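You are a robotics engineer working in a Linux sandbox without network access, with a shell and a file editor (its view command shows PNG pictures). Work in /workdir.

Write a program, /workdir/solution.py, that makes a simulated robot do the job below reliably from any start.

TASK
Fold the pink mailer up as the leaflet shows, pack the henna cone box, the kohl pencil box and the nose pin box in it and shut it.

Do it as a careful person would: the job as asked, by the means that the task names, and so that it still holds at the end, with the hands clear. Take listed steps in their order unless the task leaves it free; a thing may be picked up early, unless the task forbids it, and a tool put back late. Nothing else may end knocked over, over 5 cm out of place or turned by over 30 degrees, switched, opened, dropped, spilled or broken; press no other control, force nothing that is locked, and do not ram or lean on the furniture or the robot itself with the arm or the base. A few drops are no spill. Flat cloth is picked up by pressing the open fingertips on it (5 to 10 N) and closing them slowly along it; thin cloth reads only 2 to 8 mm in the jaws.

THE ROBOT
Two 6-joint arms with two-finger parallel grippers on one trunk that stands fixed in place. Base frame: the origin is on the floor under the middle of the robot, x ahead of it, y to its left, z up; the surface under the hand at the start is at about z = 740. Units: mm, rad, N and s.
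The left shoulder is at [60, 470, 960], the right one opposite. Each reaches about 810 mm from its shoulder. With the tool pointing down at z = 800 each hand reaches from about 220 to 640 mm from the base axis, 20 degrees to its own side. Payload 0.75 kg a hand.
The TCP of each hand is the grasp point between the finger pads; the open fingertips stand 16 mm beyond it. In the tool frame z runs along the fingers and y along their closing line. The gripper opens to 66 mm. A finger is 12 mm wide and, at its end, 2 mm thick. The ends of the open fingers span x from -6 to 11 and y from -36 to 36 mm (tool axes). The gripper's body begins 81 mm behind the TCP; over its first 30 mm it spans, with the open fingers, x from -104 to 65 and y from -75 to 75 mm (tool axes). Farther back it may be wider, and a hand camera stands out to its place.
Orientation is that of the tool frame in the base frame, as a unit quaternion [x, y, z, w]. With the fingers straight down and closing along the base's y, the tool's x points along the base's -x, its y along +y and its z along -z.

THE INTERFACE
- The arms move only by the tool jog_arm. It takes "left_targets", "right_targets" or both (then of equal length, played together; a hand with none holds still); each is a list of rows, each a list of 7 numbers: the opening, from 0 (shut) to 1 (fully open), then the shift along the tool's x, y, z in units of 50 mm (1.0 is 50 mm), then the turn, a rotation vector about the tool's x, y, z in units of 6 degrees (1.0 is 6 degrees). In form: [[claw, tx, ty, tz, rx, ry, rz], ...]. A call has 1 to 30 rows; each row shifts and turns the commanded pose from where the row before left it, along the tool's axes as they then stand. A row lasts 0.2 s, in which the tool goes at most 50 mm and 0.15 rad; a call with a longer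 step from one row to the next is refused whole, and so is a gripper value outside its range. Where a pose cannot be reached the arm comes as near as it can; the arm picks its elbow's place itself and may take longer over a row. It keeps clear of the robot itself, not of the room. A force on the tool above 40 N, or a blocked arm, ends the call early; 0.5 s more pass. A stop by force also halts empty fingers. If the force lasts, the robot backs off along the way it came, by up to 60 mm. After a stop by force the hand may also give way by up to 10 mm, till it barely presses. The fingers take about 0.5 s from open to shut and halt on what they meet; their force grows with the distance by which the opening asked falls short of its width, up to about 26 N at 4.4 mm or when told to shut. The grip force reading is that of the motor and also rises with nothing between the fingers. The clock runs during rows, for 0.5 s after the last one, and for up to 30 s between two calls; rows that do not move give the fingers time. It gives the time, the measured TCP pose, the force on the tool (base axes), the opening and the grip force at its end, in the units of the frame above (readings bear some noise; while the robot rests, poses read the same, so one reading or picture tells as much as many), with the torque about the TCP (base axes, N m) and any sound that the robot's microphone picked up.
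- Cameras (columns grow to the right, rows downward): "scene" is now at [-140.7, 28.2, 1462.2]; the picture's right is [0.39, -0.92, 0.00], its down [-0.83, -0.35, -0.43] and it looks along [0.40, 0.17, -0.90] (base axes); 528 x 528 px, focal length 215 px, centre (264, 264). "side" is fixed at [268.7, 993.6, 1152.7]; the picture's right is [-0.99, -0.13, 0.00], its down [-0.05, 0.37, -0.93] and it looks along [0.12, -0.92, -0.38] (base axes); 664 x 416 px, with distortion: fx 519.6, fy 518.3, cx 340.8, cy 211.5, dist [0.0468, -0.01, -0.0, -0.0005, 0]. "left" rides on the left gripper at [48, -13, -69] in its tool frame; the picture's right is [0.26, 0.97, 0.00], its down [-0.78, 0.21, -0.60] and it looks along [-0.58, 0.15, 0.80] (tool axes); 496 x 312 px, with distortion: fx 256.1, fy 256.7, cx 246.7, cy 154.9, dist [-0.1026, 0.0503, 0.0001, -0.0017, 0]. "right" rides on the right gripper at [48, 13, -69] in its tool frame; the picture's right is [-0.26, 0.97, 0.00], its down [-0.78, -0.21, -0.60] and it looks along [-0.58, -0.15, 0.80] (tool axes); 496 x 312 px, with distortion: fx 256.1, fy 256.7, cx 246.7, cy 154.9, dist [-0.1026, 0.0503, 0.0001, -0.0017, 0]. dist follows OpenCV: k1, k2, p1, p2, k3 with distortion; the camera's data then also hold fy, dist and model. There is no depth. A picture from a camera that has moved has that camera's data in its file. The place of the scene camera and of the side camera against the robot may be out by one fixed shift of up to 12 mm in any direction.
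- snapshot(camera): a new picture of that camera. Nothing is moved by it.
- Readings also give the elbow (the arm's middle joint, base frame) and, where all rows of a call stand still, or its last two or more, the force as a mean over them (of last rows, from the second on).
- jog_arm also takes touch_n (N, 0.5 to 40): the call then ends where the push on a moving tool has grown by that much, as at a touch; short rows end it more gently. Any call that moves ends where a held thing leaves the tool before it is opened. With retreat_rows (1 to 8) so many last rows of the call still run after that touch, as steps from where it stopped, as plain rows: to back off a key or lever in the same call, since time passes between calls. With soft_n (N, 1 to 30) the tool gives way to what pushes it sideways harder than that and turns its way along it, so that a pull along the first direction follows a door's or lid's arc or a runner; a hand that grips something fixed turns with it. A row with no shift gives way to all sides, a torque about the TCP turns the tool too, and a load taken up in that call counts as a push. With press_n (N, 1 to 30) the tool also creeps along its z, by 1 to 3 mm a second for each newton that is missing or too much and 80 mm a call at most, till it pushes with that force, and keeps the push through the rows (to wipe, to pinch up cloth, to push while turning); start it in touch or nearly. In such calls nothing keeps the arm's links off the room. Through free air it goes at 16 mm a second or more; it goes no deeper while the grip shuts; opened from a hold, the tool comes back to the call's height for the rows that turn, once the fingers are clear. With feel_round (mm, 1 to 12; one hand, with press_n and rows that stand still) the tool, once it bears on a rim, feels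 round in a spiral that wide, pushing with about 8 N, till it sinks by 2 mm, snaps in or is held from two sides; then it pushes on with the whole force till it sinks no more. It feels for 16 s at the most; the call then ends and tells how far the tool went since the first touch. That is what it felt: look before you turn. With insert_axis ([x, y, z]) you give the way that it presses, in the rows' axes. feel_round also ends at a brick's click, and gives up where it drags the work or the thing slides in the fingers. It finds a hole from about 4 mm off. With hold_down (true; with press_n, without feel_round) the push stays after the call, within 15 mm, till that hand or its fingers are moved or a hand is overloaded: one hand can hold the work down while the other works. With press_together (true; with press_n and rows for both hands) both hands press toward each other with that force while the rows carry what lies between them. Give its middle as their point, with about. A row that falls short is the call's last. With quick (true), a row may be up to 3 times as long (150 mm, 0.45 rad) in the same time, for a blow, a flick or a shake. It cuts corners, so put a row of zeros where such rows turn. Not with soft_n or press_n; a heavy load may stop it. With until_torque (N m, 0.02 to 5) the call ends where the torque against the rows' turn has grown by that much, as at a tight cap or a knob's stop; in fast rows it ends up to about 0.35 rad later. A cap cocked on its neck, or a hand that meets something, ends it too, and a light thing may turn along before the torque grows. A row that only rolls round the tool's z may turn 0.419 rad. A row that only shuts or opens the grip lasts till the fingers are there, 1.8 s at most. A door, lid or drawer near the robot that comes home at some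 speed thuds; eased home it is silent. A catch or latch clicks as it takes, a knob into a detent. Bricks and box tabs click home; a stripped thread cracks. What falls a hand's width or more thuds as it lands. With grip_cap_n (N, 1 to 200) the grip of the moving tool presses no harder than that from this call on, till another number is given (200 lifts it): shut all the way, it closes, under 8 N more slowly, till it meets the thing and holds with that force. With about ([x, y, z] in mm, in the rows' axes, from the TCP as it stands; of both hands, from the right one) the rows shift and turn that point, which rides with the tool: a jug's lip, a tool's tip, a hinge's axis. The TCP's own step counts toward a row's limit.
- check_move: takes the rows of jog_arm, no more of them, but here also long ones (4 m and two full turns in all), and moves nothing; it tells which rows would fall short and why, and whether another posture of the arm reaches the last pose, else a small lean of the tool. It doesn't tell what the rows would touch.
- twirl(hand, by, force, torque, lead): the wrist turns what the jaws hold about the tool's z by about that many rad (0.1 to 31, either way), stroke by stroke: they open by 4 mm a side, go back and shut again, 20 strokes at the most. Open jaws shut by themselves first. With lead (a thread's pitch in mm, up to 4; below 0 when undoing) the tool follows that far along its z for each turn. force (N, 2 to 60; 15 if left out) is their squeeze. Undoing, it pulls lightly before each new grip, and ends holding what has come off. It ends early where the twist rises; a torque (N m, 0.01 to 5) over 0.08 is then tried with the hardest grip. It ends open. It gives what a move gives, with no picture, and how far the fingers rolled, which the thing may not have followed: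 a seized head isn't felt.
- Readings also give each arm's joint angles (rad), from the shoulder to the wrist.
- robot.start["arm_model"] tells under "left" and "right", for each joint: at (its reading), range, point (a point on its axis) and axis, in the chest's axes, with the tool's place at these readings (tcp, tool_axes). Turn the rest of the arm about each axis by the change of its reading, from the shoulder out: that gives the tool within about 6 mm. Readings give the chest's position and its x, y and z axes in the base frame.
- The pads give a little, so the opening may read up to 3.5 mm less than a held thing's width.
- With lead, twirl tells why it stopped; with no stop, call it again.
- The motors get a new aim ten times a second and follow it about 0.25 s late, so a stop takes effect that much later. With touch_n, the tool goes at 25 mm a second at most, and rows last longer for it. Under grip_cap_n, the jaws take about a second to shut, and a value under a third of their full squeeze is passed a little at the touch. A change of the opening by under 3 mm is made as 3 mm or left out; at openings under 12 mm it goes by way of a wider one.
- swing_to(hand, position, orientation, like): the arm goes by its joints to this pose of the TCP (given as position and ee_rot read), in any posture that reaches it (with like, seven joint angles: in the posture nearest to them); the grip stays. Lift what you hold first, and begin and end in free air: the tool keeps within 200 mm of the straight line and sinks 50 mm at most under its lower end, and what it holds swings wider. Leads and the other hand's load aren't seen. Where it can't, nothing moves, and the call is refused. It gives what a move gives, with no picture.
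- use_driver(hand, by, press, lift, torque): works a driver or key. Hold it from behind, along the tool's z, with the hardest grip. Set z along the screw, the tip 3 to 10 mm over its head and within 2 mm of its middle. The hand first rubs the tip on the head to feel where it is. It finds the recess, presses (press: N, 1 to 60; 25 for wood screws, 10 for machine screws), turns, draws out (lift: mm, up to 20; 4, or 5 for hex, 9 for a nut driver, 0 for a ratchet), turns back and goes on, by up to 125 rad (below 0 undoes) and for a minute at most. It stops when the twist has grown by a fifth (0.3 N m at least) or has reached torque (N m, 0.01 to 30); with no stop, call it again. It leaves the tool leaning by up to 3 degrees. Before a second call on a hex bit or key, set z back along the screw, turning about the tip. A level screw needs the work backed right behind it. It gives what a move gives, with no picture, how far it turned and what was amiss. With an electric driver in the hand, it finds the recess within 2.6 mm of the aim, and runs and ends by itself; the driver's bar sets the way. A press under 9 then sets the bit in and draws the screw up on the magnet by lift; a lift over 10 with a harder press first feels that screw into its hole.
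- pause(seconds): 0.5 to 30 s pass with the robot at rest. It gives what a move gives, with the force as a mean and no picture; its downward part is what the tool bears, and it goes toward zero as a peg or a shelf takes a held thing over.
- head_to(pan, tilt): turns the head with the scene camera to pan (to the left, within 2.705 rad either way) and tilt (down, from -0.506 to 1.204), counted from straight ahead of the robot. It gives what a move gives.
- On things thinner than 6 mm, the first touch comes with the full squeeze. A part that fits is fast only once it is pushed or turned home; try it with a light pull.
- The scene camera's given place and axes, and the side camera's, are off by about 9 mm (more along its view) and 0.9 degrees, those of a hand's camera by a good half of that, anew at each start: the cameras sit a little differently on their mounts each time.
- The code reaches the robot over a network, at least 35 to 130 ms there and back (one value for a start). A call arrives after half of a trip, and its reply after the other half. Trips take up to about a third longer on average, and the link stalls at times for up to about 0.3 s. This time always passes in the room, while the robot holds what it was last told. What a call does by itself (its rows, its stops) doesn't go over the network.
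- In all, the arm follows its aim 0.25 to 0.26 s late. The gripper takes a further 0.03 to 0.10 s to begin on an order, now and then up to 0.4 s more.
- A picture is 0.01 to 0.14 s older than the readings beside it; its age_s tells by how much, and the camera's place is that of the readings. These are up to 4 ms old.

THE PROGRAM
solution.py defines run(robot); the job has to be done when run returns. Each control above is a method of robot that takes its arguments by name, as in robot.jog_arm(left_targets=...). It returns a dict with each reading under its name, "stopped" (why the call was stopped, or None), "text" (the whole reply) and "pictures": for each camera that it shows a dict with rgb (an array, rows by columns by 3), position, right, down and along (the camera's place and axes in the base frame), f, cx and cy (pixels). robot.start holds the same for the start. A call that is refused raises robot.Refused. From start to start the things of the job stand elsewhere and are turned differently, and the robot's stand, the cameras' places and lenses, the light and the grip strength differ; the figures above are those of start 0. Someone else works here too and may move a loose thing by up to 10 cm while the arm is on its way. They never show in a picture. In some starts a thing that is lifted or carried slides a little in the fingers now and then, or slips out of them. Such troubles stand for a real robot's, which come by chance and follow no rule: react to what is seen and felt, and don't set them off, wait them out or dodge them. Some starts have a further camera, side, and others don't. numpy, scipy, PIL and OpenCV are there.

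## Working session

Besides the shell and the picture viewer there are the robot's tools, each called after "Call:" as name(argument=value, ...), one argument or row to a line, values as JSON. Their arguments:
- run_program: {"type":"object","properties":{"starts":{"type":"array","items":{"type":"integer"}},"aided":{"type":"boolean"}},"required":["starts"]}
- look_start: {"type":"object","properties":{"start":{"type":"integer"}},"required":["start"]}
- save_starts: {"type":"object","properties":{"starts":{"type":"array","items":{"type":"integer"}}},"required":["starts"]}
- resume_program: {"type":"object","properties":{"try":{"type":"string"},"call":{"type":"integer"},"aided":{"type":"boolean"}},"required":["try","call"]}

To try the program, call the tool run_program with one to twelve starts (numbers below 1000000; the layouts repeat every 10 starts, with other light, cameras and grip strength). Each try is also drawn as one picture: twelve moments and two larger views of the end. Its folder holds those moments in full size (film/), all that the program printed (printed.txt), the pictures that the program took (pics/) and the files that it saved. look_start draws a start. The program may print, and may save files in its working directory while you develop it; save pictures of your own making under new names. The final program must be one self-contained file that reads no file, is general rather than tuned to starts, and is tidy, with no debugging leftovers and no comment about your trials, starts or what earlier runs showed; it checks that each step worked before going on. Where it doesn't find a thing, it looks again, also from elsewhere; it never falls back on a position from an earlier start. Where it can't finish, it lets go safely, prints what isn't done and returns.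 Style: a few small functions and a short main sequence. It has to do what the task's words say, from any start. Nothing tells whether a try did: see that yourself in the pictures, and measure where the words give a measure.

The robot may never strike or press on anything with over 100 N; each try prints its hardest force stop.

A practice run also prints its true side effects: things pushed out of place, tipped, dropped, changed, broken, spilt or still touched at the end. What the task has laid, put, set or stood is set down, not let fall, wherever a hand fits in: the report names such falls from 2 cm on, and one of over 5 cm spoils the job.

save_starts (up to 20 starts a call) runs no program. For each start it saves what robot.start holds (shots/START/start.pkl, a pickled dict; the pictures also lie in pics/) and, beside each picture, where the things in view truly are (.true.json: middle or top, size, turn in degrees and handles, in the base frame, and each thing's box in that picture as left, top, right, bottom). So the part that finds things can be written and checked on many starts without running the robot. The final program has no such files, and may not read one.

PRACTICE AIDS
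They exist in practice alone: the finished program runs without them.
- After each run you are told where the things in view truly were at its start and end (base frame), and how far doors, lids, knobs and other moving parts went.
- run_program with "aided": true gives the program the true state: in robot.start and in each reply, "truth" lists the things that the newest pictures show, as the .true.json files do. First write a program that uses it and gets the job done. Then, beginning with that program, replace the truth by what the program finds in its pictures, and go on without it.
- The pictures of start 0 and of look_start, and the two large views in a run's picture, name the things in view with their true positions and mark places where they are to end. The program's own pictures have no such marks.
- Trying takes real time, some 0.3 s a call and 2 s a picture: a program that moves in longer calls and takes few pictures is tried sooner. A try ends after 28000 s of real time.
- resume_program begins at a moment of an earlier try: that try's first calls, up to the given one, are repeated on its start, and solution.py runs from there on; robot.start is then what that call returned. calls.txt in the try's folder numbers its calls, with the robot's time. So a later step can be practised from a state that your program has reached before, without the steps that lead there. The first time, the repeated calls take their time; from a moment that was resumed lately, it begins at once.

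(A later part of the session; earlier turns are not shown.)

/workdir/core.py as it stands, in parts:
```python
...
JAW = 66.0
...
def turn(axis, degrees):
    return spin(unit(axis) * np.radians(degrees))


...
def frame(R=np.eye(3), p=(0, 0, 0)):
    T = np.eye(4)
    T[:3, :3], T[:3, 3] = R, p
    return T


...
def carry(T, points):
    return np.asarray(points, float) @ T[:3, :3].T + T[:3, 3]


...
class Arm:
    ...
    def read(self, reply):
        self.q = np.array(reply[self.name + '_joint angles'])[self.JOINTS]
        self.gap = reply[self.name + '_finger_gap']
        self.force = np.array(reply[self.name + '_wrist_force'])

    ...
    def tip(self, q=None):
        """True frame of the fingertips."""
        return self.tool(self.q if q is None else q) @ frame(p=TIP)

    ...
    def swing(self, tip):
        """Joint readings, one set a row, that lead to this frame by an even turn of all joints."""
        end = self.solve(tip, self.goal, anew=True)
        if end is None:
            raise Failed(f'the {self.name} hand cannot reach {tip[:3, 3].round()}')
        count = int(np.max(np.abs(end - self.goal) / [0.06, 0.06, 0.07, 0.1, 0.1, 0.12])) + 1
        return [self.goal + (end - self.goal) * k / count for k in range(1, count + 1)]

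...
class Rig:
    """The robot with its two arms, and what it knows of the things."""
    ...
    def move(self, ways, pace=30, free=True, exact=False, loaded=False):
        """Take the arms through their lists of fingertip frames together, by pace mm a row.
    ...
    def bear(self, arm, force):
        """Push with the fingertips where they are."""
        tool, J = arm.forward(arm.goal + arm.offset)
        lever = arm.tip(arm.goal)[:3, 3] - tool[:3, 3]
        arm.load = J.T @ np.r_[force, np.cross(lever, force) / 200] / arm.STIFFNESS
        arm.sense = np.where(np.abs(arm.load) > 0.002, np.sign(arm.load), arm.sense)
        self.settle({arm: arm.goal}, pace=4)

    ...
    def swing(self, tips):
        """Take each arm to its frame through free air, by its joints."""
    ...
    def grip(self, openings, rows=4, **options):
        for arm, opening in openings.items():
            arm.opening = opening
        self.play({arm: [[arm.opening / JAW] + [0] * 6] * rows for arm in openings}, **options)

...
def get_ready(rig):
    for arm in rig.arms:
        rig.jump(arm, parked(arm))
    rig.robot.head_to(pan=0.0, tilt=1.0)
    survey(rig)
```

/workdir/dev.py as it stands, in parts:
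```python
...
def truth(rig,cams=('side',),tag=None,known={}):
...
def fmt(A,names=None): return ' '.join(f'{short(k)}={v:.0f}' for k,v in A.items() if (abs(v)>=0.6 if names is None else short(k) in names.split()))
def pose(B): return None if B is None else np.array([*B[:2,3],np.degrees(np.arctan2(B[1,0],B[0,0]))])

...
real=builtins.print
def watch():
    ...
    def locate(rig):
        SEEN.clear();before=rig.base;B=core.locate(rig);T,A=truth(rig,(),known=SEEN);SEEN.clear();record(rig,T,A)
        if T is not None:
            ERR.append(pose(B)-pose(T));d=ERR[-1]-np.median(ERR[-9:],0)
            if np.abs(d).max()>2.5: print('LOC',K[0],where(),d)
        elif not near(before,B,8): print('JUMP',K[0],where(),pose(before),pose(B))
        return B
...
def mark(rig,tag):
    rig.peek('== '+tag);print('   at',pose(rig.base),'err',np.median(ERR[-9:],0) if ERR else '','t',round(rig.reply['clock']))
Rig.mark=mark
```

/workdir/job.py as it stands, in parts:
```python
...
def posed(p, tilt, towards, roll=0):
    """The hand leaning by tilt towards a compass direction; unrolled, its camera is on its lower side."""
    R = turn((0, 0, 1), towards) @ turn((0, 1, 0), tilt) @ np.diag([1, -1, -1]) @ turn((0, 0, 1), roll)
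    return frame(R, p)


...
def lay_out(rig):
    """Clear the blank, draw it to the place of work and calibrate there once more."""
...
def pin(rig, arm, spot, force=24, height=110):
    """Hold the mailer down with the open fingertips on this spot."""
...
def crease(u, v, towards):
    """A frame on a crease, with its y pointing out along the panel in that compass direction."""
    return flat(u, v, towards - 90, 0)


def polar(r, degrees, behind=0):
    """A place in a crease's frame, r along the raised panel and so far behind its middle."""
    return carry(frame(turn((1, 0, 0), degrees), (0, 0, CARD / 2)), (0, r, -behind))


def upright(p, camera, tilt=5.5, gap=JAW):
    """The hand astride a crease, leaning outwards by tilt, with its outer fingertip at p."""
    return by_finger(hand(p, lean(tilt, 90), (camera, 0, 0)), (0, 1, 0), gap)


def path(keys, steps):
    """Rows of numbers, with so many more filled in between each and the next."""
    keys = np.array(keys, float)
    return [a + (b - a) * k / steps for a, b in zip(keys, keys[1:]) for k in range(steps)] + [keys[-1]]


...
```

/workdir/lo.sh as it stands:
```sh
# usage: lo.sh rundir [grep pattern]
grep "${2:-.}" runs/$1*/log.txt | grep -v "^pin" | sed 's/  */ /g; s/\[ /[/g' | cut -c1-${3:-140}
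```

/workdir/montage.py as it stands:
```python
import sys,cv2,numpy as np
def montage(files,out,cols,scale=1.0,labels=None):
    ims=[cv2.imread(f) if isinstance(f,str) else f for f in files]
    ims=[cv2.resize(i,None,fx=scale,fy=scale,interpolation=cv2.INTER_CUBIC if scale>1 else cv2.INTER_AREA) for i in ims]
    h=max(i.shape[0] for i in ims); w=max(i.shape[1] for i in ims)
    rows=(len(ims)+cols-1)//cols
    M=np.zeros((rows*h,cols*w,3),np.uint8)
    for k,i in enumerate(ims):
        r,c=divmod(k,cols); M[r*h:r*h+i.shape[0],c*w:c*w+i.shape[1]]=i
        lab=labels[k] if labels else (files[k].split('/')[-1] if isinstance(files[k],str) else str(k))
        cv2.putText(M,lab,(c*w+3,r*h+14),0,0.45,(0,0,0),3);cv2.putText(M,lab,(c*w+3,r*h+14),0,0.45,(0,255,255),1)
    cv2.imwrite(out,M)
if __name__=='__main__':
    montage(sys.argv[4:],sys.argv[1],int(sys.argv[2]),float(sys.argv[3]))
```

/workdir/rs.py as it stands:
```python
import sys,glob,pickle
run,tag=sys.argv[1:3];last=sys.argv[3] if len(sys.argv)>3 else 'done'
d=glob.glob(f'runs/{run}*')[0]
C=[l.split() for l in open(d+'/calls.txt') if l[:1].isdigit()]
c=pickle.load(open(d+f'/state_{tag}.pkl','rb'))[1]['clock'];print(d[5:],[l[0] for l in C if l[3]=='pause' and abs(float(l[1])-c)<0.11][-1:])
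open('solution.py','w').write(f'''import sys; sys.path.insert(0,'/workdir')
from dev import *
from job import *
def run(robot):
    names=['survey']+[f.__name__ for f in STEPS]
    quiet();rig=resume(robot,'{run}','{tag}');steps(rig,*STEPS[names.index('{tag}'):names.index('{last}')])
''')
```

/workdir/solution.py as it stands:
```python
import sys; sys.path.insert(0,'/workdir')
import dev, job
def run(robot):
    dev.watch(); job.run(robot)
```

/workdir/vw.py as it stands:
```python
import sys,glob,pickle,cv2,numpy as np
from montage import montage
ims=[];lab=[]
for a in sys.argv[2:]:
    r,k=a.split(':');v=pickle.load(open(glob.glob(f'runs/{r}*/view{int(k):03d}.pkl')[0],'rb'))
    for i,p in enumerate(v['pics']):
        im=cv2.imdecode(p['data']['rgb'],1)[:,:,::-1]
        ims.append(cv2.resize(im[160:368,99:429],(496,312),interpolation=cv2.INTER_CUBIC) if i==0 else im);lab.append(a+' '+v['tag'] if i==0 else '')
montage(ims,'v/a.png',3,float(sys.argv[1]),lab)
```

```bash
cd /workdir && sh lo.sh 071_start24 . 150 | grep -v "^ File\|^ \^\|^Stopped\|^spot" | sed 's/\] over \[[^]]*\]/]/; s/ gap.*//' | head -120
```

```text
calibrate [4.1 -0.7 1.6 -10.1 2.7 8.1 -0.2 0. 0.3 0.3 -0.3 -0. 9.3 1. -1.1 -22.1 -0.8 7.1 -0.4 0. 1.2 -0. -0.5 -0. -9.9 -12. 3.1] [266, 147, 220, 109,
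[1] == get_ready [341.6 54.1 14.6] F [5 -2 1] [4 2 1]
 at [336.8 54.2 15.1] err t 56
box kohl [604.8 -298.6 28.3] err [-0.2 3.4] 1 tilt 0
box henna [561.9 332.5 112.8] err [-2.1 -1.5] 0 tilt 0
box nose [472.7 -277.1 124.4] err [-1.3 -0.1] 0 tilt 0
calibrate [3.4 -1.6 2.4 -10.1 2.4 7.3 -0.4 0.2 0.3 0.2 0.4 -0.2 9.7 0.7 -1. -22.2 -1.2 7.1 -0.5 -0.3 0.6 -0.3 0.4 0.3 -9.6 -10.6 3.1 -2.4 -2.2 1. ] [2
[2] == lay_out [374.1 16.7 0.3] F [-3 3 -2] [-3 -2 -1]
 at [370.4 17.8 0.9] err [-4.1 -0.1 0.5] t 173
lift 1 32 31 31 16 0.0
lift 1 37 31 30 30 30 27 3 2.9
[3] front=143 Lfe=-17 Rfe=-17 F [-13 3 8] [4 5 23]
meas 12 front 82 81.0
[4] Lfe=146 front=78 F [3 -1 2] [0 1 21]
meas 15 Lfe 84 84.1
lift 1 39 30 30 30 30.4
lift 1 41 29 26 9 4 4.1
[5] Lbe=157 Lfe=84 F [-2 2 2] [3 2 23]
meas 18 Lbe 91 89.3
[6] Rfe=146 Lbe=89 F [6 -4 27] [2 0 2]
meas 21 Rfe 82 84.5
lift 0 42 32 32 32 32.4
lift 1 41 25 12 8 4 4.2
[7] Rbe=156 Rfe=84 F [4 -2 23] [0 -2 2]
meas 24 Rbe 90 87.9
[8] == fold_front_and_ears [369. 15.6 0. ] Rbe=88 F [4 -4 0] [2 2 -1]
 at [365.8 14.4 0.8] err [-4.7 1.2 0.5] t 496
lift 1 42 33 33 34 33.6
lift 0 41 35 35 35 31 6 2 2.8
[9] Li=114 Lt=11 Lo=90 Lfe=90 F [-4 4 1] [0 0 26]
meas 29 Lo 47 48.5
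meas 29 Li 66 65.8
[10] front=92 Lo=48 Li=66 Lt=2 F [-10 5 2] [2 2 23]
meas 30 front 87 83.2
[11] == prep [368.3 12.1 -0.6] Lfe=84 F [3 -2 0] [4 4 0]
 at [365.3 13.5 -0.2] err [-4.6 1.2 0.5] t 626
meas 33 back 89 89.0
slip 2
slip 2
slip 2
slip 2
[12] closed [363.4 11.1 -0.9] Li=122 Lo=90 Lfe=90 Lt=57 Rbe=90 front=84 F [0 -1 0] [2 0 14]
[13] Li=120 Lt=59 lid=-91 back=88 F [1 -2 0] [2 0 3]
meas 35 lid -54 -54.8
[14] press43 True [360.7 11.3 -2. ] Li=101 Lt=80 back=83 lid=-53 F [5 -8 1] [6 12 32]
[15] == left [359.1 10.8 -2.2] Li=97 Lt=84 front=88 back=86 F [-2 -3 5] [4 4 -3]
 at [354. 11.9 -1.5] err [-4.5 1.1 0.6] t 784
lift -4 36 33 33 28 28.0
lift -4 46 41 38 32 16 4 3.8
[16] Ri=114 Rt=13 Ro=90 Rfe=90 F [-1 0 8] [-3 -3 2]
meas 39 Ro 49 None
meas 39 Ri 63 66.1
slip 1
[17] closed [364.6 17.1 -0.9] Li=99 Ri=124 Rt=54 Lt=81 F [-2 11 -1] [2 -7 8]
[18] press47 True [359.3 21. -0.8] Ri=91 Rt=89 back=89 F [-1 0 1] [-4 1 8]
meas 42 Lo 88 89.6
meas 42 Ro 90 89.6
meas 42 back 88 None
meas 42 front 89 None
[19] == fold_walls [366.6 17.7 -1.5] F [3 -2 0] [2 2 0]
 at [362.2 17.4 -0.7] err [-4.6 1.1 0.6] t 963
[20] Lw=156 lid=-50 F [-5 4 2] [-1 -1 17]
meas 45 Lw 92 None
[21] Lt=79 Li=101 Rw=157 Lw=90 F [2 -2 17] [-4 -3 2]
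meas 48 Rw 93 None
[22] == fold_wings [369.7 15.3 -1.4] Rt=87 Rw=91 F [4 -3 0] [3 2 0]
 at [365. 15.8 -0.5] err [-4.5 0.9 0.5] t 1104
box kohl [605.4 -298.2 -151.6] err [0.4 3.8] 1 tilt 0
grip 27.2 [0. 0. -1.]
box kohl [368.9 13. 91.5] err [-2.1 -4. ] 4 tilt 0
box henna [562.8 337.5 115.1] err [-1.2 3.5] 2 tilt 0
box henna [563.8 337.4 115.3] err [-0.2 3.4] 2 tilt 0
box henna [563.9 337.5 114.8] err [-0.1 3.5] 2 tilt 0
box henna [563.8 337.4 115.1] err [-0.2 3.4] 2 tilt 0
box henna [563.5 337.3 115.1] err [-0.5 3.3] 2 tilt 0
box henna [563.3 337.6 -64.9] err [-0.7 3.6] 2 tilt 0
grip 39.1 [0. 0. -1.]
box henna [369.3 19.5 85.2] err [-2.7 4.5] -3 tilt 0
box nose [473.2 -275.9 124.2] err [-0.8 1.1] 0 tilt 0
grip 44.2 [0. 0. -1.]
box nose [367.8 13.9 85.1] err [-2.2 -0.1] -3 tilt 0
[23] == pack [369.7 15.3 -1.4] F [4 -2 0] [3 3 1]
 at [365.6 15.8 -0.6] err [-4.2 1. 0.6] t 1354
meas 65 lid -13 -17.4
slip 3
[24] Rt=95 flap=114 Ri=85 lid=-43 F [-2 5 6] [0 6 27]
meas 66 flap 62 65.4
[25] lid=3 front=90 flap=65 F [2 0 3] [-2 -2 23]
LOC 67 shut.stands [50.4 19.5 -27.4]
meas 67 lid 25 -11.4
[26] == lid [321.8 -15.1 29.6] lid=-11 F [-1 1 -3] [-3 1 22]
 at [374.7 7.7 6.8] err [-4.3 0.7 0.6] t 1443
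[27] flap1 [321.8 -15.1 29.6] flap=155 lid=-32 F [5 -6 1] [-4 1 23]
[28] flap3 [321.8 -15.1 29.6] lid=-34 flap=152 F [4 -7 1] [-2 1 24]
[29] flap5 [321.7 -15.1 29.6] lid=-34 flap=147 F [3 -5 1] [-3 1 22]
[30] flap7 [321.8 -15.1 29.6] lid=-32 flap=93 F [3 -7 -1] [-2 0 24]
[31] flap9 [321.9 -15.1 29.6] lid=-24 flap=93 F [1 -2 2] [-2 1 23]
[32] flap11 [321.9 -15.1 29.6] lid=-23 flap=96 F [0 -1 1] [-1 1 22]
[33] lid=-32 flap=152 F [0 -2 3] [-2 2 22]
LOC 68 shut.stands [47.6 21.8 -18.1]
meas 68 lid 7 -23.0
meas 68 flap 72 72.3
[34] flap1 [322.3 -15.2 29.6] flap=154 lid=-24 F [5 -7 2] [-2 2 23]
[35] flap3 [322.2 -15.1 29.7] flap=150 lid=-25 F [5 -7 2] [-2 2 23]
[36] flap5 [322.1 -15.2 29.7] lid=-33 flap=133 F [3 -6 0] [-2 2 23]
[37] flap7 [322.1 -15.2 29.7] lid=-24 flap=90 F [1 -2 2] [-2 2 23]
[38] flap9 [322.1 -15.2 29.7] lid=-23 flap=90 F [0 -1 1] [-2 1 23]
[39] flap11 [322.3 -15.1 29.6] lid=-23 flap=90 F [1 -1 1] [-2 2 23]
[40] lid=-23 F [2 -1 2] [-2 2 24]
LOC 69 shut.stands [46. 20.1 -16.5]
meas 69 lid 5 -23.0
meas 69 flap 94 73.0
[41] flap1 [322.6 -15. 29.4] flap=148 lid=-16 F [2 -5 1] [-2 1 23]
[42] flap3 [322.6 -15.1 29.4] lid=-29 flap=120 F [0 -3 2] [-2 2 23]
[43] flap5 [322.6 -15.1 29.4] lid=-23 flap=90 F [-2 5 1] [-3 2 22]
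[44] flap7 [322.6 -15.2 29.4] lid=-23 flap=90 F [-3 7 0] [-2 1 23]
[45] flap9 [322.6 -15.2 29.4] lid=-23 flap=90 F [-1 3 1] [-1 1 24]
[46] flap11 [322.5 -15.2 29.4] lid=-23 flap=90 F [-2 7 1] [-2 1 23]
[47] front=87 flap=90 F [8 -8 17] [-2 2 25]
meas 70 lid -21 -23.0
```

```bash
cd /workdir && cat > vl.py <<'EOF'
from dev import *
import glob,sys
for f in sorted(glob.glob(f'runs/{sys.argv[1]}*/view*.pkl'))[int(sys.argv[2])-1:int(sys.argv[3])]:
    v=pickle.load(open(f,'rb'));B=v['fit'][0]
    print(f[-7:-4],v['tag'][-22:],pose(v['B']),pose(B),fmt(v['A'],sys.argv[4] if len(sys.argv)>4 else None),*[f"{carry(np.linalg.inv(B),a['tip'][:3,3])}F{a['force'].round().astype(int)}" for a in v['arms']])
EOF
python3 vl.py 071_start23 4 20 | sed 's/  */ /g'; python3 vw.py 0.8 071_start23:11 071_start23:12; sh lo.sh 071_start24 "spot henna" | tail -16 | tr '\n' ' '
```

```text
004 lay_out.clear_way [ 339.9 -123.9 17.3] [ 345.7 -124.7 17.8] [108.4 396.4 219.8]F[ 2 -2 1] [ -55.9 -121.1 220.8]F[-2 -2 -1]
005 lay_out [ 339.9 -123.9 17.3] [ 345.9 -125.5 17.8] [108.2 397.3 219.8]F[1 0 0] [ -55. -121.2 223.7]F[-3 -3 -2]
006 lay_out.drag [ 339.6 -124. 17.5] [ 347. -124.6 17.8] [ 27.7 122.7 8.9]F[ 4 -7 -2] [ 28.3 -121.7 9.9]F[-4 -2 1]
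007 lay_out [357.6 -7. 2.6] [362.9 -7.3 2.8] [-18.9 293.2 219.5]F[ 4 -3 0] [ -45.1 -247.8 220.2]F[3 2 0]
008 lay_out.drag [357.6 -7.1 2.6] [363.6 -7.1 2.9] [ 31.8 119.5 13.5]F[ 1 -1 -2] [ 30.9 -121.5 12.3]F[-1 0 -3]
009 lay_out [364.6 13.3 0.2] [369.8 13. 0.4] [-36.4 271.9 219.6]F[ 4 -3 0] [ -40.8 -267.5 219.5]F[3 3 0]
010 lay_out [364.6 13.3 0.2] [369.8 12.2 0.4] [-38.3 272.5 221.6]F[ 4 -3 0] [ -39.1 -269.8 220.4]F[-3 -2 0]
011 _and_ears.pin.approach [364.5 13.2 0.2] [369.9 12. 0.5] [-37.9 272.7 221.6]F[ 4 -3 0] [ 48.6 -28.7 92. ]F[-4 -4 2]
012 old_front_and_ears.pin [364.4 13. 0.2] [369.6 11.7 0.5] [-37.7 273. 221.6]F[ 4 -3 0] [ 53.1 -30.7 7.3]F[ 6 8 23]
013 rs.fold_front.stand_up [364.4 12.4 0.3] [369.7 11.4 0.4] [-82.3 17.8 37.2]F[ 0 -1 -2] [ 52.7 -30.5 7.3]F[ 5 4 28]
014 rs.fold_front.stand_up [364.6 12. 0.1] [370. 11.3 0.4] [-85.3 18.4 35.5]F[-1 1 -3] [ 53.2 -31.3 7.1]F[ 4 5 28]
015 rs.fold_front.stand_up [364.6 12. 0.1] [370.1 10.9 0.4] [-86.3 16.3 30. ]F[-1 0 -3] [ 53.1 -31. 7.1]F[ 4 3 29]
016 rs.fold_front.stand_up [364.8 12. 0. ] [370.2 10.8 0.4] [-85.9 17.1 35.2]F[-1 1 -2] [ 53. -30.9 7.1]F[ 5 4 28]
017 rs.fold_front.stand_up [365.2 11.8 -0. ] [370.1 10.7 0.4] [-81.3 16.1 36.5]F[ 1 -3 -2] [ 52.6 -30.8 7.2]F[ 5 3 28]
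018 rs.fold_front.stand_up [365.1 11.5 0. ] [370.6 10.6 0.4] [-87.2 16.8 33.7]F[-2 1 -3] [ 52. -31.4 6.6]F[ 5 3 28]
spot henna cone box 5.0@[563.4 338. ] spot henna cone box 2.1@[565.2 349.1] spot henna cone box 3.8@[561.9 332.5] spot henna cone box 4.0@[562.8 337.5] spot henna cone box spot henna cone box 3.8@[563.8 337.4] spot henna cone box spot henna cone box 3.9@[563.9 337.5] spot henna cone box spot henna cone box 3.8@[563.8 337.4] spot henna cone box spot henna cone box 3.9@[563.5 337.3] spot henna cone box spot henna cone box 4.1@[563.3 337.6] spot henna cone box 2.3@[564.2 341.4] spot henna cone box 2.5@[369.3 19.5] 
```

View /workdir/v/a.png

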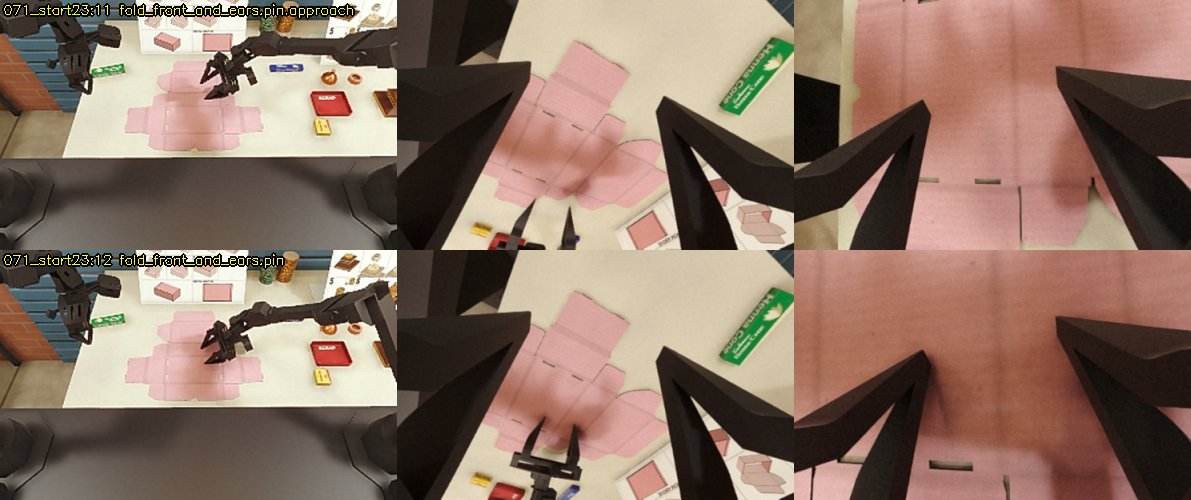

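```bash
cd /workdir && sed -n 172,190p runs/071_start23/calls.txt | cut -c1-220; python3 vw.py 0.8 071_start23:13 071_start24:10
```

```text
172 247.7 s jog_arm
173 248.5 s jog_arm
174 249.4 s jog_arm
175 255.0 s jog_arm
176 255.1 s snapshot
177 255.2 s snapshot
178 255.4 s snapshot
179 256.9 s jog_arm
180 263.3 s jog_arm
181 264.5 s jog_arm
182 266.0 s jog_arm
183 272.0 s jog_arm
184 274.8 s jog_arm
185 277.5 s jog_arm
186 280.0 s jog_arm
187 282.0 s jog_arm
188 283.2 s jog_arm
189 283.3 s snapshot
190 283.5 s snapshot
```

View /workdir/v/a.png

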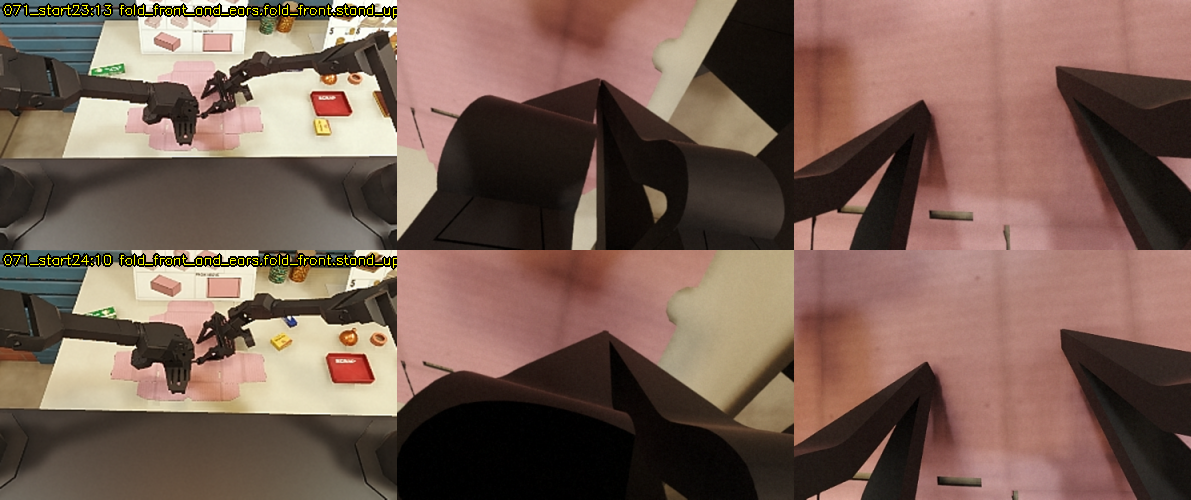

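```bash
cd /workdir && python3 - <<'EOF'
s=open('dev.py').read()
s=s.replace('''Rig.mark=mark
''','''    c=rig.robot.pause(seconds=0.5)['clock']
    pickle.dump((c,{**{k:v for k,v in rig.__dict__.items() if k not in ('robot','reply','pictures')},'surveys':[0]*len(rig.surveys)}),open(f'state_{tag}.pkl','wb'))
Rig.mark=mark
def resume(robot,run,tag):
    import glob
    rig=Rig.__new__(Rig);rig.robot=robot;rig.__dict__.update(pickle.load(open(glob.glob(f'/workdir/runs/{run}*')[0]+f'/state_{tag}.pkl','rb'))[1]);return rig
''')
open('dev.py','w').write(s)
open('rs.py','w').write('''import sys,glob,pickle
from core import *
run,tag=sys.argv[1:3]
d=glob.glob(f'runs/{run}*')[0]
C=[l.split() for l in open(d+'/calls.txt') if l[:1].isdigit()]
c=pickle.load(open(d+f'/state_{tag}.pkl','rb'))[0];print(d[5:],[l[0] for l in C if l[3]=='pause' and abs(float(l[1])-c)<0.11][-1:])
''')
open('solution.py','w').write('''import sys; sys.path.insert(0,'/workdir')
import dev, job
from dev import *
from job import *
def trial(rig,arm,M,squeeze,tilt=5.5,down=0,r=63.1,camera=-1,top=10):
    def at(v, w):
        return M @ upright((0, v, w), camera,tilt)
    def st(): 
        A=truth(rig,('left',))[1];p=carry(np.linalg.inv(M)@arm.tip(),[(0,arm.gap/2,0),(0,-arm.gap/2,0)]);p=p[p[:,1].argmax()]
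        return f"{A.get('front')} g{arm.gap:.0f} F{arm.force[0]:.0f},{arm.force[2]:.0f} p{p[1]:.1f},{p[2]:.1f} |"
    rig.grip({arm: JAW}, rows=2, grip_cap_n=200)
    rig.swing({arm: at(r + 3, 75)})
    rig.move({arm: [at(r + 3, 9)]});out=[st()]
    for w in range(1, -9, -1):
        rig.move({arm: [at(r + 3, w)]}, pace=2, free=False)
        if arm.force[2] > 4.5+down:
            break
    out+=[w,st()]
    rig.grip({arm: 0}, rows=3, grip_cap_n=squeeze);out+=[rig.reply['left_grip_force'],st()]
    rig.move({arm: [at(r + 3, 2)]}, pace=1.5, free=False);out+=[st()]
    for a in range(3, top+1, 3):
        rig.move({arm: [at(*polar(r, a)[1:] + (2, 0.5))]}, pace=1.5, free=False);out+=[st()]
        if arm.gap < 6: break
    real(squeeze,*out)
    if arm.gap>6: rig.move({arm:[at(r+3,4)]},pace=2,free=False)
def run(robot):
    dev.watch(); rig=Rig(robot); get_ready(rig); lay_out(rig)
    pin(rig, rig.right, posed((50, -30, 3), 40, -80, 180), 26, 90); rig.mark('pin')
    for sq in (7,9,11): trial(rig,rig.left,job.locate(rig)@crease(-56.5, 20, 180),sq,top=15); real(pose(rig.base))
''')
EOF
```

```text
(no output)
```

Call:
run_program(
  starts=[23],
  aided=true,
)

```text
start 23: the program ran to its end; ended at 341 s after 247 calls; force stops 0; side effects: eid box is still touched; eid box back is still touched; picture: runs/072_start23/film.png
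truly, at the start (base frame, mm): pink mailer middle [340.0, -124.0, 741.0], turned -73.0 degrees; henna cone box middle [592.0, 347.0, 749.0], turned 103.0 degrees; pink mailer inside top [344.0, -123.0, 743.0], turned -73.0 degrees; kohl pencil box middle [602.0, -350.0, 748.0], turned -88.0 degrees; nose pin box middle [503.0, -296.0, 749.0], turned 0.0 degrees; pink mailer right inner wall middle [400.0, -314.0, 741.0], turned to 0.0 degrees (shut 90.0, open 0.0); scrap tray middle [423.0, -470.0, 751.0], turned -90.0 degrees; pink mailer right wall top middle [389.0, -281.0, 741.0], turned to 0.0 degrees (shut 90.0, open 0.0); pierced copper dome middle [543.0, -500.0, 769.0], turned 90.0 degrees; pink mailer right outer wall middle [379.0, -248.0, 741.0], turned to -0.0 degrees (shut 90.0, open 0.0); pink mailer right back ear middle [459.0, -212.0, 741.0], turned to 0.0 degrees (shut 90.0, open 0.0); pink mailer left back ear middle [386.0, 16.0, 741.0], turned to 0.0 degrees (shut 90.0, open 0.0); pink mailer left outer wall middle [301.0, 0.0, 741.0], turned to -0.0 degrees (shut 90.0, open 0.0); pink mailer left wall top middle [290.0, 33.0, 741.0], turned to 0.0 degrees (shut 90.0, open 0.0); pink mailer left inner wall middle [280.0, 66.0, 741.0], turned to 0.0 degrees (shut 90.0, open 0.0); pink mailer left lid wing middle [473.0, 34.0, 741.0], turned to 0.0 degrees (shut 90.0, open 0.0)
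truly, at the end (base frame, mm): pink mailer middle [379.0, 9.0, 741.0], turned -93.0 degrees; henna cone box middle [592.0, 347.0, 749.0], turned 103.0 degrees; pink mailer inside top [383.0, 9.0, 743.0], turned -93.0 degrees; kohl pencil box middle [602.0, -350.0, 748.0], turned -88.0 degrees; nose pin box middle [329.0, -414.0, 749.0], turned -4.0 degrees; pink mailer front wall middle [292.0, 14.0, 742.0], turned to 0.2 degrees (shut 90.0, open 0.0); pink mailer back wall middle [467.0, 5.0, 741.0], turned to -0.0 degrees (shut 90.0, open 0.0); pink mailer right back ear middle [460.0, -115.0, 742.0], turned to 0.1 degrees (shut 90.0, open 0.0); pink mailer right outer wall middle [373.0, -121.0, 742.0], turned to 0.1 degrees (shut 90.0, open 0.0); pink mailer left front ear middle [299.0, 134.0, 742.0], turned to 0.0 degrees (shut 90.0, open 0.0); pink mailer right wall top middle [371.0, -155.0, 742.0], turned to 0.1 degrees (shut 90.0, open 0.0); pink mailer lid middle [554.0, 0.0, 742.0], turned to 0.0 degrees (shut 90.0, open 0.0); pink mailer right lid wing middle [548.0, -110.0, 742.0], turned to 0.1 degrees (shut 90.0, open 0.0); pink mailer right front ear middle [287.0, -106.0, 742.0], turned to 0.0 degrees (shut 90.0, open 0.0); pink mailer left outer wall middle [386.0, 139.0, 742.0], turned to 0.1 degrees (shut 90.0, open 0.0); pink mailer right inner wall middle [369.0, -190.0, 742.0], turned to -0.0 degrees (shut 90.0, open 0.0)
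truly, parts that move: pink mailer right inner wall turns from 90 (shut) to 0 (open) degrees: 0 at the start, 0 to 0 on the way, -0 at the end; pink mailer right wall top turns from 90 (shut) to 0 (open) degrees: 0 at the start, 0 to 0.1 on the way, 0.1 at the end; pink mailer right outer wall turns from 90 (shut) to 0 (open) degrees: -0 at the start, -0 to 0.1 on the way, 0.1 at the end; pink mailer right back ear turns from 90 (shut) to 0 (open) degrees: 0 at the start, 0 to 0.1 on the way, 0.1 at the end; pink mailer left back ear turns from 90 (shut) to 0 (open) degrees: 0 at the start, 0 to 0 on the way, 0 at the end; pink mailer left outer wall turns from 90 (shut) to 0 (open) degrees: -0 at the start, -0 to 0.1 on the way, 0.1 at the end; pink mailer left wall top turns from 90 (shut) to 0 (open) degrees: 0 at the start, 0 to 0.2 on the way, 0.2 at the end; pink mailer left inner wall turns from 90 (shut) to 0 (open) degrees: 0 at the start, 0 to 0 on the way, -0 at the end
7 0.0 g66 F-0,2 p66.3,7.5 | 1 0.0 g66 F-1,8 p66.8,0.8 | 3.9 -0.0 g36 F-9,9 p62.0,0.8 | 0.2 g30 F-8,-2 p61.8,0.1 | 1.0 g27 F-12,-3 p61.5,1.8 | 1.8 g27 F-10,-4 p61.7,2.3 | 4.2 g27 F-10,-5 p61.4,4.9 | 6.7 g27 F-10,-4 p61.0,8.2 | 9.0 g27 F-10,-4 p60.6,10.6 |
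[369.6  11.6   0.3]
9 -0.0 g66 F1,2 p65.3,8.4 | 1 -0.0 g66 F-1,5 p65.7,0.7 | 8.4 0.0 g35 F-13,7 p61.8,0.8 | 0.1 g33 F-8,-1 p61.4,0.9 | 0.8 g31 F-9,-3 p61.8,1.4 | 2.1 g30 F-10,-3 p61.8,1.9 | 5.2 g24 F-10,-5 p59.3,5.7 | 7.3 g14 F-10,-4 p54.9,8.4 | 0.0 g10 F-0,-2 p36.9,20.6 |
[370.6  10.8   0.1]
11 0.0 g66 F1,1 p64.7,7.9 | 1 0.0 g66 F-1,6 p65.5,0.2 | 9.1 -0.0 g34 F-11,19 p62.4,0.8 | 0.7 g31 F-11,-1 p61.7,1.8 | 1.9 g27 F-13,-2 p61.6,2.2 | 2.1 g26 F-12,-3 p62.2,3.2 | 4.7 g21 F-11,-4 p60.0,5.5 | 7.0 g14 F-12,-4 p56.4,8.1 | 0.2 g0 F-0,-4 p30.7,20.2 |
[377.9   8.5  -1.2]
```

```bash
cd /workdir && cat > solution.py <<'EOF'
import sys; sys.path.insert(0,'/workdir')
import dev, job
from dev import *
from job import *
def trial(rig,arm,squeeze,pre,off,tilt=5.5,down=0,r=63.1,camera=-1,top=15):
    M=job.locate(rig)@crease(-56.5, 20, 180);R=rig.right
    def at(v, w):
        return M @ upright((0, v, w), camera,tilt)
    def st(): 
        B,A=truth(rig,('scene',));p=carry(np.linalg.inv(M)@arm.tip(),[(0,arm.gap/2,0),(0,-arm.gap/2,0)]);q=p[p[:,1].argmin()];p=p[p[:,1].argmax()]
        return f"{A.get('front')} g{arm.gap:.0f} F{arm.force[0]:.0f},{arm.force[2]:.0f} p{p[1]:.1f},{p[2]:.1f},{q[2]:.1f} x{B[0,3]:.0f} z{rig.T['pink mailer']['centre'][2]} R{R.tip()[0,3]:.0f} F{R.force[0]:.0f},{R.force[2]:.0f}\n"
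    rig.grip({arm: JAW}, rows=2, grip_cap_n=200)
    rig.swing({arm: at(r + 3, 75)})
    rig.move({arm: [at(r + 3, 9)]});out=[]
    for w in range(1, -9, -1):
        rig.move({arm: [at(r + 3, w)]}, pace=2, free=False)
        if arm.force[2] > 4.5+down:
            break
    rig.grip({arm: 0}, rows=3, grip_cap_n=5);out+=[w,st()]
    rig.bear(R,(-pre,0,0));out+=[st()]
    rig.grip({arm: 0}, rows=3, grip_cap_n=squeeze)
    rig.move({arm: [at(r + off, 2)]}, pace=1.5, free=False);out+=[st()]
    for a in range(6, top+1, 4):
        rig.move({arm: [at(*polar(r, a)[1:] + (off, 0.5))]}, pace=1.5, free=False);out+=[st()]
        if arm.gap < 6: break
    real(squeeze,*out)
def run(robot):
    dev.watch(); rig=resume(robot,'072','pin')
    trial(rig,rig.left,11,10,-7,8,top=30)
EOF
python3 rs.py 072 pin
```

```text
072_start23 ['176']
```

Call:
resume_program(
  try="072_start23",
  call=176,
  aided=true,
)

```text
start 23: the program ran to its end; ended at 293 s after 26 calls; force stops 0; side effects: eid box is still touched; eid box back is still touched; picture: runs/073_start23/film.png
truly, at the start (base frame, mm): pink mailer middle [340.0, -124.0, 741.0], turned -73.0 degrees; henna cone box middle [592.0, 347.0, 749.0], turned 103.0 degrees; pink mailer inside top [344.0, -123.0, 743.0], turned -73.0 degrees; kohl pencil box middle [602.0, -350.0, 748.0], turned -88.0 degrees; nose pin box middle [503.0, -296.0, 749.0], turned 0.0 degrees; pink mailer right inner wall middle [400.0, -314.0, 741.0], turned to 0.0 degrees (shut 90.0, open 0.0); scrap tray middle [423.0, -470.0, 751.0], turned -90.0 degrees; pink mailer right wall top middle [389.0, -281.0, 741.0], turned to 0.0 degrees (shut 90.0, open 0.0); pierced copper dome middle [543.0, -500.0,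 769.0], turned 90.0 degrees; pink mailer right outer wall middle [379.0, -248.0, 741.0], turned to -0.0 degrees (shut 90.0, open 0.0); pink mailer right back ear middle [459.0, -212.0, 741.0], turned to 0.0 degrees (shut 90.0, open 0.0); pink mailer left back ear middle [386.0, 16.0, 741.0], turned to 0.0 degrees (shut 90.0, open 0.0); pink mailer left outer wall middle [301.0, 0.0, 741.0], turned to -0.0 degrees (shut 90.0, open 0.0); pink mailer left wall top middle [290.0, 33.0, 741.0], turned to 0.0 degrees (shut 90.0, open 0.0); pink mailer left inner wall middle [280.0, 66.0, 741.0], turned to 0.0 degrees (shut 90.0, open 0.0); pink mailer left lid wing middle [473.0, 34.0, 741.0], turned to 0.0 degrees (shut 90.0, open 0.0)
truly, at the end (base frame, mm): pink mailer middle [364.0, 13.0, 741.0], turned -90.0 degrees; henna cone box middle [592.0, 347.0, 749.0], turned 103.0 degrees; pink mailer inside top [368.0, 13.0, 743.0], turned -90.0 degrees; kohl pencil box middle [602.0, -350.0, 748.0], turned -88.0 degrees; nose pin box middle [329.0, -414.0, 749.0], turned -4.0 degrees; pink mailer front wall middle [276.0, 13.0, 742.0], turned to 0.0 degrees (shut 90.0, open 0.0); pink mailer back wall middle [452.0, 14.0, 741.0], turned to -0.0 degrees (shut 90.0, open 0.0); pink mailer right back ear middle [451.0, -106.0, 742.0], turned to 0.0 degrees (shut 90.0, open 0.0); pink mailer right outer wall middle [364.0, -117.0, 742.0], turned to 0.0 degrees (shut 90.0, open 0.0); pink mailer left front ear middle [277.0, 133.0, 742.0], turned to 0.0 degrees (shut 90.0, open 0.0); pink mailer lid middle [538.0, 14.0, 741.0], turned to 0.0 degrees (shut 90.0, open 0.0); pink mailer right wall top middle [364.0, -151.0, 742.0], turned to 0.1 degrees (shut 90.0, open 0.0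); pink mailer right lid wing middle [539.0, -96.0, 742.0], turned to 0.0 degrees (shut 90.0, open 0.0); pink mailer left outer wall middle [363.0, 143.0, 742.0], turned to 0.0 degrees (shut 90.0, open 0.0); pink mailer right front ear middle [277.0, -107.0, 742.0], turned to 0.0 degrees (shut 90.0, open 0.0); pink mailer right inner wall middle [364.0, -186.0, 742.0], turned to 0.0 degrees (shut 90.0, open 0.0)
truly, parts that move: pink mailer right inner wall turns from 90 (shut) to 0 (open) degrees: 0 at the start, 0 to 0 on the way, 0 at the end; pink mailer right wall top turns from 90 (shut) to 0 (open) degrees: 0 at the start, 0 to 0.1 on the way, 0.1 at the end; pink mailer right outer wall turns from 90 (shut) to 0 (open) degrees: -0 at the start, -0 to -0 on the way, 0 at the end; pink mailer right back ear turns from 90 (shut) to 0 (open) degrees: 0 at the start, 0 to 0 on the way, 0 at the end; pink mailer left back ear turns from 90 (shut) to 0 (open) degrees: 0 at the start, 0 to 0 on the way, 0 at the end; pink mailer left outer wall turns from 90 (shut) to 0 (open) degrees: -0 at the start, -0 to -0 on the way, 0 at the end; pink mailer left wall top turns from 90 (shut) to 0 (open) degrees: 0 at the start, 0 to 0.2 on the way, 0.2 at the end; pink mailer left inner wall turns from 90 (shut) to 0 (open) degrees: 0 at the start, 0 to 0 on the way, -0 at the end
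11 1 -0.0 g37 F-7,7 p61.8,0.3,5.1 x364 z741.0 R423 F3,25
 -0.0 g38 F-9,12 p62.0,0.3,5.1 x364 z741.0 R423 F15,28
 0.1 g27 F-22,10 p61.7,0.1,2.8 x364 z741.0 R422 F16,29
 0.2 g26 F-18,-3 p61.7,1.0,3.6 x364 z741.0 R422 F15,29
 3.0 g26 F-19,-3 p62.0,3.6,6.2 x364 z741.0 R422 F14,29
 6.3 g26 F-18,-2 p61.8,7.5,10.0 x364 z741.0 R422 F14,28
 9.5 g26 F-18,-4 p61.3,10.8,13.3 x364 z741.0 R422 F14,29
 0.0 g20 F-0,-2 p30.3,28.0,30.6 x364 z741.0 R421 F12,30
 0.0 g0 F-2,-3 p18.3,33.1,33.1 x364 z741.0 R421 F12,30
```

```bash
cd /workdir && python3 - <<'EOF'
s=open('solution.py').read()
s=s.replace('''x{B[0,3]:.0f} z{rig.T['pink mailer']['centre'][2]} R{R.tip()[0,3]:.0f} F{R.force[0]:.0f},{R.force[2]:.0f}\\n"''','''y{p[0]:.1f} Fy{arm.force[1]:.0f} {arm.sense.astype(int)} {((arm.command-arm.q)*1000).round().astype(int)}\\n"''')
s=s.replace("B,A=truth(rig,('scene',))","B,A=truth(rig,('left','scene'),'t')")
s=s.replace("for a in range(6, top+1, 4):","for a in (6,10,14,15,16,17,18,19,20,22):")
s=s.replace("if arm.gap < 6: break","if arm.gap < 22: break")
open('solution.py','w').write(s)
EOF
```

```text
(no output)
```

Call:
resume_program(
  try="072_start23",
  call=176,
  aided=true,
)

```text
start 23: the program ran to its end; ended at 296 s after 41 calls; force stops 0; side effects: eid box is still touched; eid box back is still touched; picture: runs/074_start23/film.png
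truly, at the start (base frame, mm): pink mailer middle [340.0, -124.0, 741.0], turned -73.0 degrees; henna cone box middle [592.0, 347.0, 749.0], turned 103.0 degrees; pink mailer inside top [344.0, -123.0, 743.0], turned -73.0 degrees; kohl pencil box middle [602.0, -350.0, 748.0], turned -88.0 degrees; nose pin box middle [503.0, -296.0, 749.0], turned 0.0 degrees; pink mailer right inner wall middle [400.0, -314.0, 741.0], turned to 0.0 degrees (shut 90.0, open 0.0); scrap tray middle [423.0, -470.0, 751.0], turned -90.0 degrees; pink mailer right wall top middle [389.0, -281.0, 741.0], turned to 0.0 degrees (shut 90.0, open 0.0); pierced copper dome middle [543.0, -500.0, 769.0], turned 90.0 degrees; pink mailer right outer wall middle [379.0, -248.0, 741.0], turned to -0.0 degrees (shut 90.0, open 0.0); pink mailer right back ear middle [459.0, -212.0, 741.0], turned to 0.0 degrees (shut 90.0, open 0.0); pink mailer left back ear middle [386.0, 16.0, 741.0], turned to 0.0 degrees (shut 90.0, open 0.0); pink mailer left outer wall middle [301.0, 0.0, 741.0], turned to -0.0 degrees (shut 90.0, open 0.0); pink mailer left wall top middle [290.0, 33.0, 741.0], turned to 0.0 degrees (shut 90.0, open 0.0); pink mailer left inner wall middle [280.0, 66.0, 741.0], turned to 0.0 degrees (shut 90.0, open 0.0); pink mailer left lid wing middle [473.0, 34.0, 741.0], turned to 0.0 degrees (shut 90.0, open 0.0)
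truly, at the end (base frame, mm): pink mailer middle [364.0, 13.0, 741.0], turned -90.0 degrees; henna cone box middle [592.0, 347.0, 749.0], turned 103.0 degrees; pink mailer inside top [368.0, 13.0, 743.0], turned -90.0 degrees; kohl pencil box middle [602.0, -350.0, 748.0], turned -88.0 degrees; nose pin box middle [329.0, -414.0, 749.0], turned -4.0 degrees; pink mailer front wall middle [276.0, 13.0, 742.0], turned to 0.0 degrees (shut 90.0, open 0.0); pink mailer back wall middle [452.0, 14.0, 741.0], turned to -0.0 degrees (shut 90.0, open 0.0); pink mailer right back ear middle [451.0, -106.0, 742.0], turned to 0.0 degrees (shut 90.0, open 0.0); pink mailer right outer wall middle [364.0, -117.0, 742.0], turned to 0.0 degrees (shut 90.0, open 0.0); pink mailer left front ear middle [277.0, 133.0, 742.0], turned to 0.0 degrees (shut 90.0, open 0.0); pink mailer lid middle [538.0, 14.0, 741.0], turned to 0.0 degrees (shut 90.0, open 0.0); pink mailer right wall top middle [364.0, -151.0, 742.0], turned to 0.1 degrees (shut 90.0, open 0.0); pink mailer right lid wing middle [539.0, -96.0, 742.0], turned to 0.0 degrees (shut 90.0, open 0.0); pink mailer left outer wall middle [363.0, 143.0, 742.0], turned to 0.0 degrees (shut 90.0, open 0.0); pink mailer right front ear middle [278.0, -107.0, 742.0], turned to 0.0 degrees (shut 90.0, open 0.0); pink mailer right inner wall middle [364.0, -186.0, 742.0], turned to 0.0 degrees (shut 90.0, open 0.0)
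truly, parts that move: pink mailer right inner wall turns from 90 (shut) to 0 (open) degrees: 0 at the start, 0 to 0 on the way, 0 at the end; pink mailer right wall top turns from 90 (shut) to 0 (open) degrees: 0 at the start, 0 to 0.1 on the way, 0.1 at the end; pink mailer right outer wall turns from 90 (shut) to 0 (open) degrees: -0 at the start, -0 to -0 on the way, 0 at the end; pink mailer right back ear turns from 90 (shut) to 0 (open) degrees: 0 at the start, 0 to 0 on the way, 0 at the end; pink mailer left back ear turns from 90 (shut) to 0 (open) degrees: 0 at the start, 0 to 0 on the way, 0 at the end; pink mailer left outer wall turns from 90 (shut) to 0 (open) degrees: -0 at the start, -0 to -0 on the way, 0 at the end; pink mailer left wall top turns from 90 (shut) to 0 (open) degrees: 0 at the start, 0 to 0 on the way, 0 at the end; pink mailer left inner wall turns from 90 (shut) to 0 (open) degrees: 0 at the start, 0 to 0 on the way, 0 at the end
11 1 -0.0 g40 F-6,6 p62.4,0.9,6.0 y1.1 Fy3 [ 1  1  1 -1 -1  1] [-10  -2 -13 -12  -5   3]
 -0.0 g38 F-8,12 p62.3,1.0,5.9 y0.7 Fy6 [ 1  1  1 -1 -1  1] [-12  -2 -13 -12  -5   3]
 0.1 g26 F-22,9 p62.3,0.1,2.8 y0.7 Fy18 [-1  1 -1  1  1 -1] [-43  -7 -31 -28 -20   2]
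 0.3 g26 F-18,-2 p62.0,1.2,3.8 y-0.2 Fy7 [-1 -1 -1  1  1 -1] [-41 -59 -24 -33 -13   5]
 2.7 g26 F-19,-4 p61.8,3.6,6.2 y-0.3 Fy5 [-1 -1 -1  1  1 -1] [-43 -65 -22 -31 -13   1]
 6.1 g26 F-19,-4 p62.1,7.0,9.5 y0.1 Fy6 [-1 -1 -1  1  1 -1] [-44 -65 -25 -32 -12  -2]
 6.9 g26 F-18,-4 p62.0,7.4,10.0 y-0.0 Fy7 [-1 -1 -1  1  1 -1] [-45 -67 -24 -32 -13  -1]
 7.9 g26 F-18,-5 p61.8,9.4,11.9 y-0.3 Fy5 [-1 -1 -1  1  1 -1] [-45 -65 -25 -31 -12   0]
 9.7 g26 F-16,-3 p61.4,10.8,13.3 y-0.5 Fy5 [-1 -1 -1  1  1 -1] [-46 -64 -26 -31 -12   2]
 10.2 g26 F-17,-2 p61.2,11.8,14.3 y-0.9 Fy6 [-1 -1 -1  1  1 -1] [-47 -63 -27 -30  -9   1]
 0.0 g11 F-1,-2 p25.4,27.9,29.4 y-1.1 Fy-0 [-1 -1 -1  1  1 -1] [ -2 -42 -13  -4   0   1]
```

```bash
cd /workdir && python3 - <<'EOF'
import cv2,glob
from montage import montage
fs=sorted(glob.glob('runs/074_start23/s0*_t_left.jpg'))
ims=[cv2.resize(cv2.imread(fs[k])[40:190,170:400,::-1],None,fx=2,fy=2,interpolation=cv2.INTER_CUBIC) for k in (2,5,9)]
montage(ims,'v/a.png',3,1.0,['0','6','10'])
EOF
```

```text
(no output)
```

View /workdir/v/a.png

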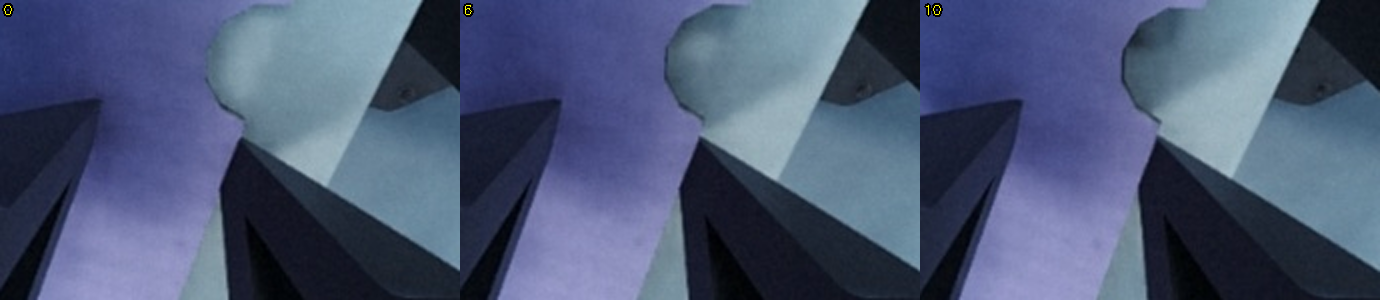

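```bash
cd /workdir && cat > solution.py <<'EOF'
import sys; sys.path.insert(0,'/workdir')
import dev, job
from dev import *
from job import *
def trial(rig,arm,squeeze=7,off=2,tilt=5.5,down=0,follow=0,roll=0,yaw=0,v0=20,r=63.1,camera=-1):
    M=job.locate(rig)@crease(-56.5, v0, 180);R=rig.right
    def at(v, w, a=0):
        return M @ frame(p=(0,v,w)) @ frame(turn((0,1,0),roll)@turn((0,0,1),yaw)) @ upright((0, 0, 0), camera,tilt-follow*a)
    def st(): 
        B,A=truth(rig,('left',));p=carry(np.linalg.inv(M)@arm.tip(),[(0,arm.gap/2,0),(0,-arm.gap/2,0)]);q=p[p[:,1].argmin()];p=p[p[:,1].argmax()]
        return f"{A.get('front')} g{arm.gap:.0f} F{arm.force[0]:.0f},{arm.force[2]:.0f} p{p[2]:.1f}|"
    rig.grip({arm: JAW}, rows=2, grip_cap_n=200)
    rig.swing({arm: at(r + 3, 75)})
    rig.move({arm: [at(r + 3, 9)]});out=[]
    for w in range(1, -12, -1):
        rig.move({arm: [at(r + 3, w)]}, pace=2, free=False)
        if arm.force[2] > 4.5+down:
            break
    rig.grip({arm: 0}, rows=3, grip_cap_n=squeeze);out+=[w,st()]
    rig.move({arm: [at(r + off, 2)]}, pace=1.5, free=False)
    for a in (9,12,14,16,18,20,22):
        rig.move({arm: [at(*polar(r, a)[1:] + (off, 0.5),a-4)]}, pace=1.5, free=False);out+=[st()]
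        if rig.A['front'] < 1 or rig.A['front']>12.5: break
    real(squeeze,tilt,down,follow,roll,yaw,v0,':',*out)
    ok=rig.A['front']>12.5
    if ok: rig.move({arm:[at(r+3,4)]},pace=2,free=False)
    return ok
def run(robot):
    dev.watch(); rig=resume(robot,'072','pin');rig.bear(rig.right,(-4,0,0))
    for k in (dict(squeeze=4,off=8),dict(v0=45),dict(tilt=14),dict(roll=10),dict(down=18),dict(follow=1)):
        trial(rig,rig.left,**k)
EOF
```

```text
(no output)
```

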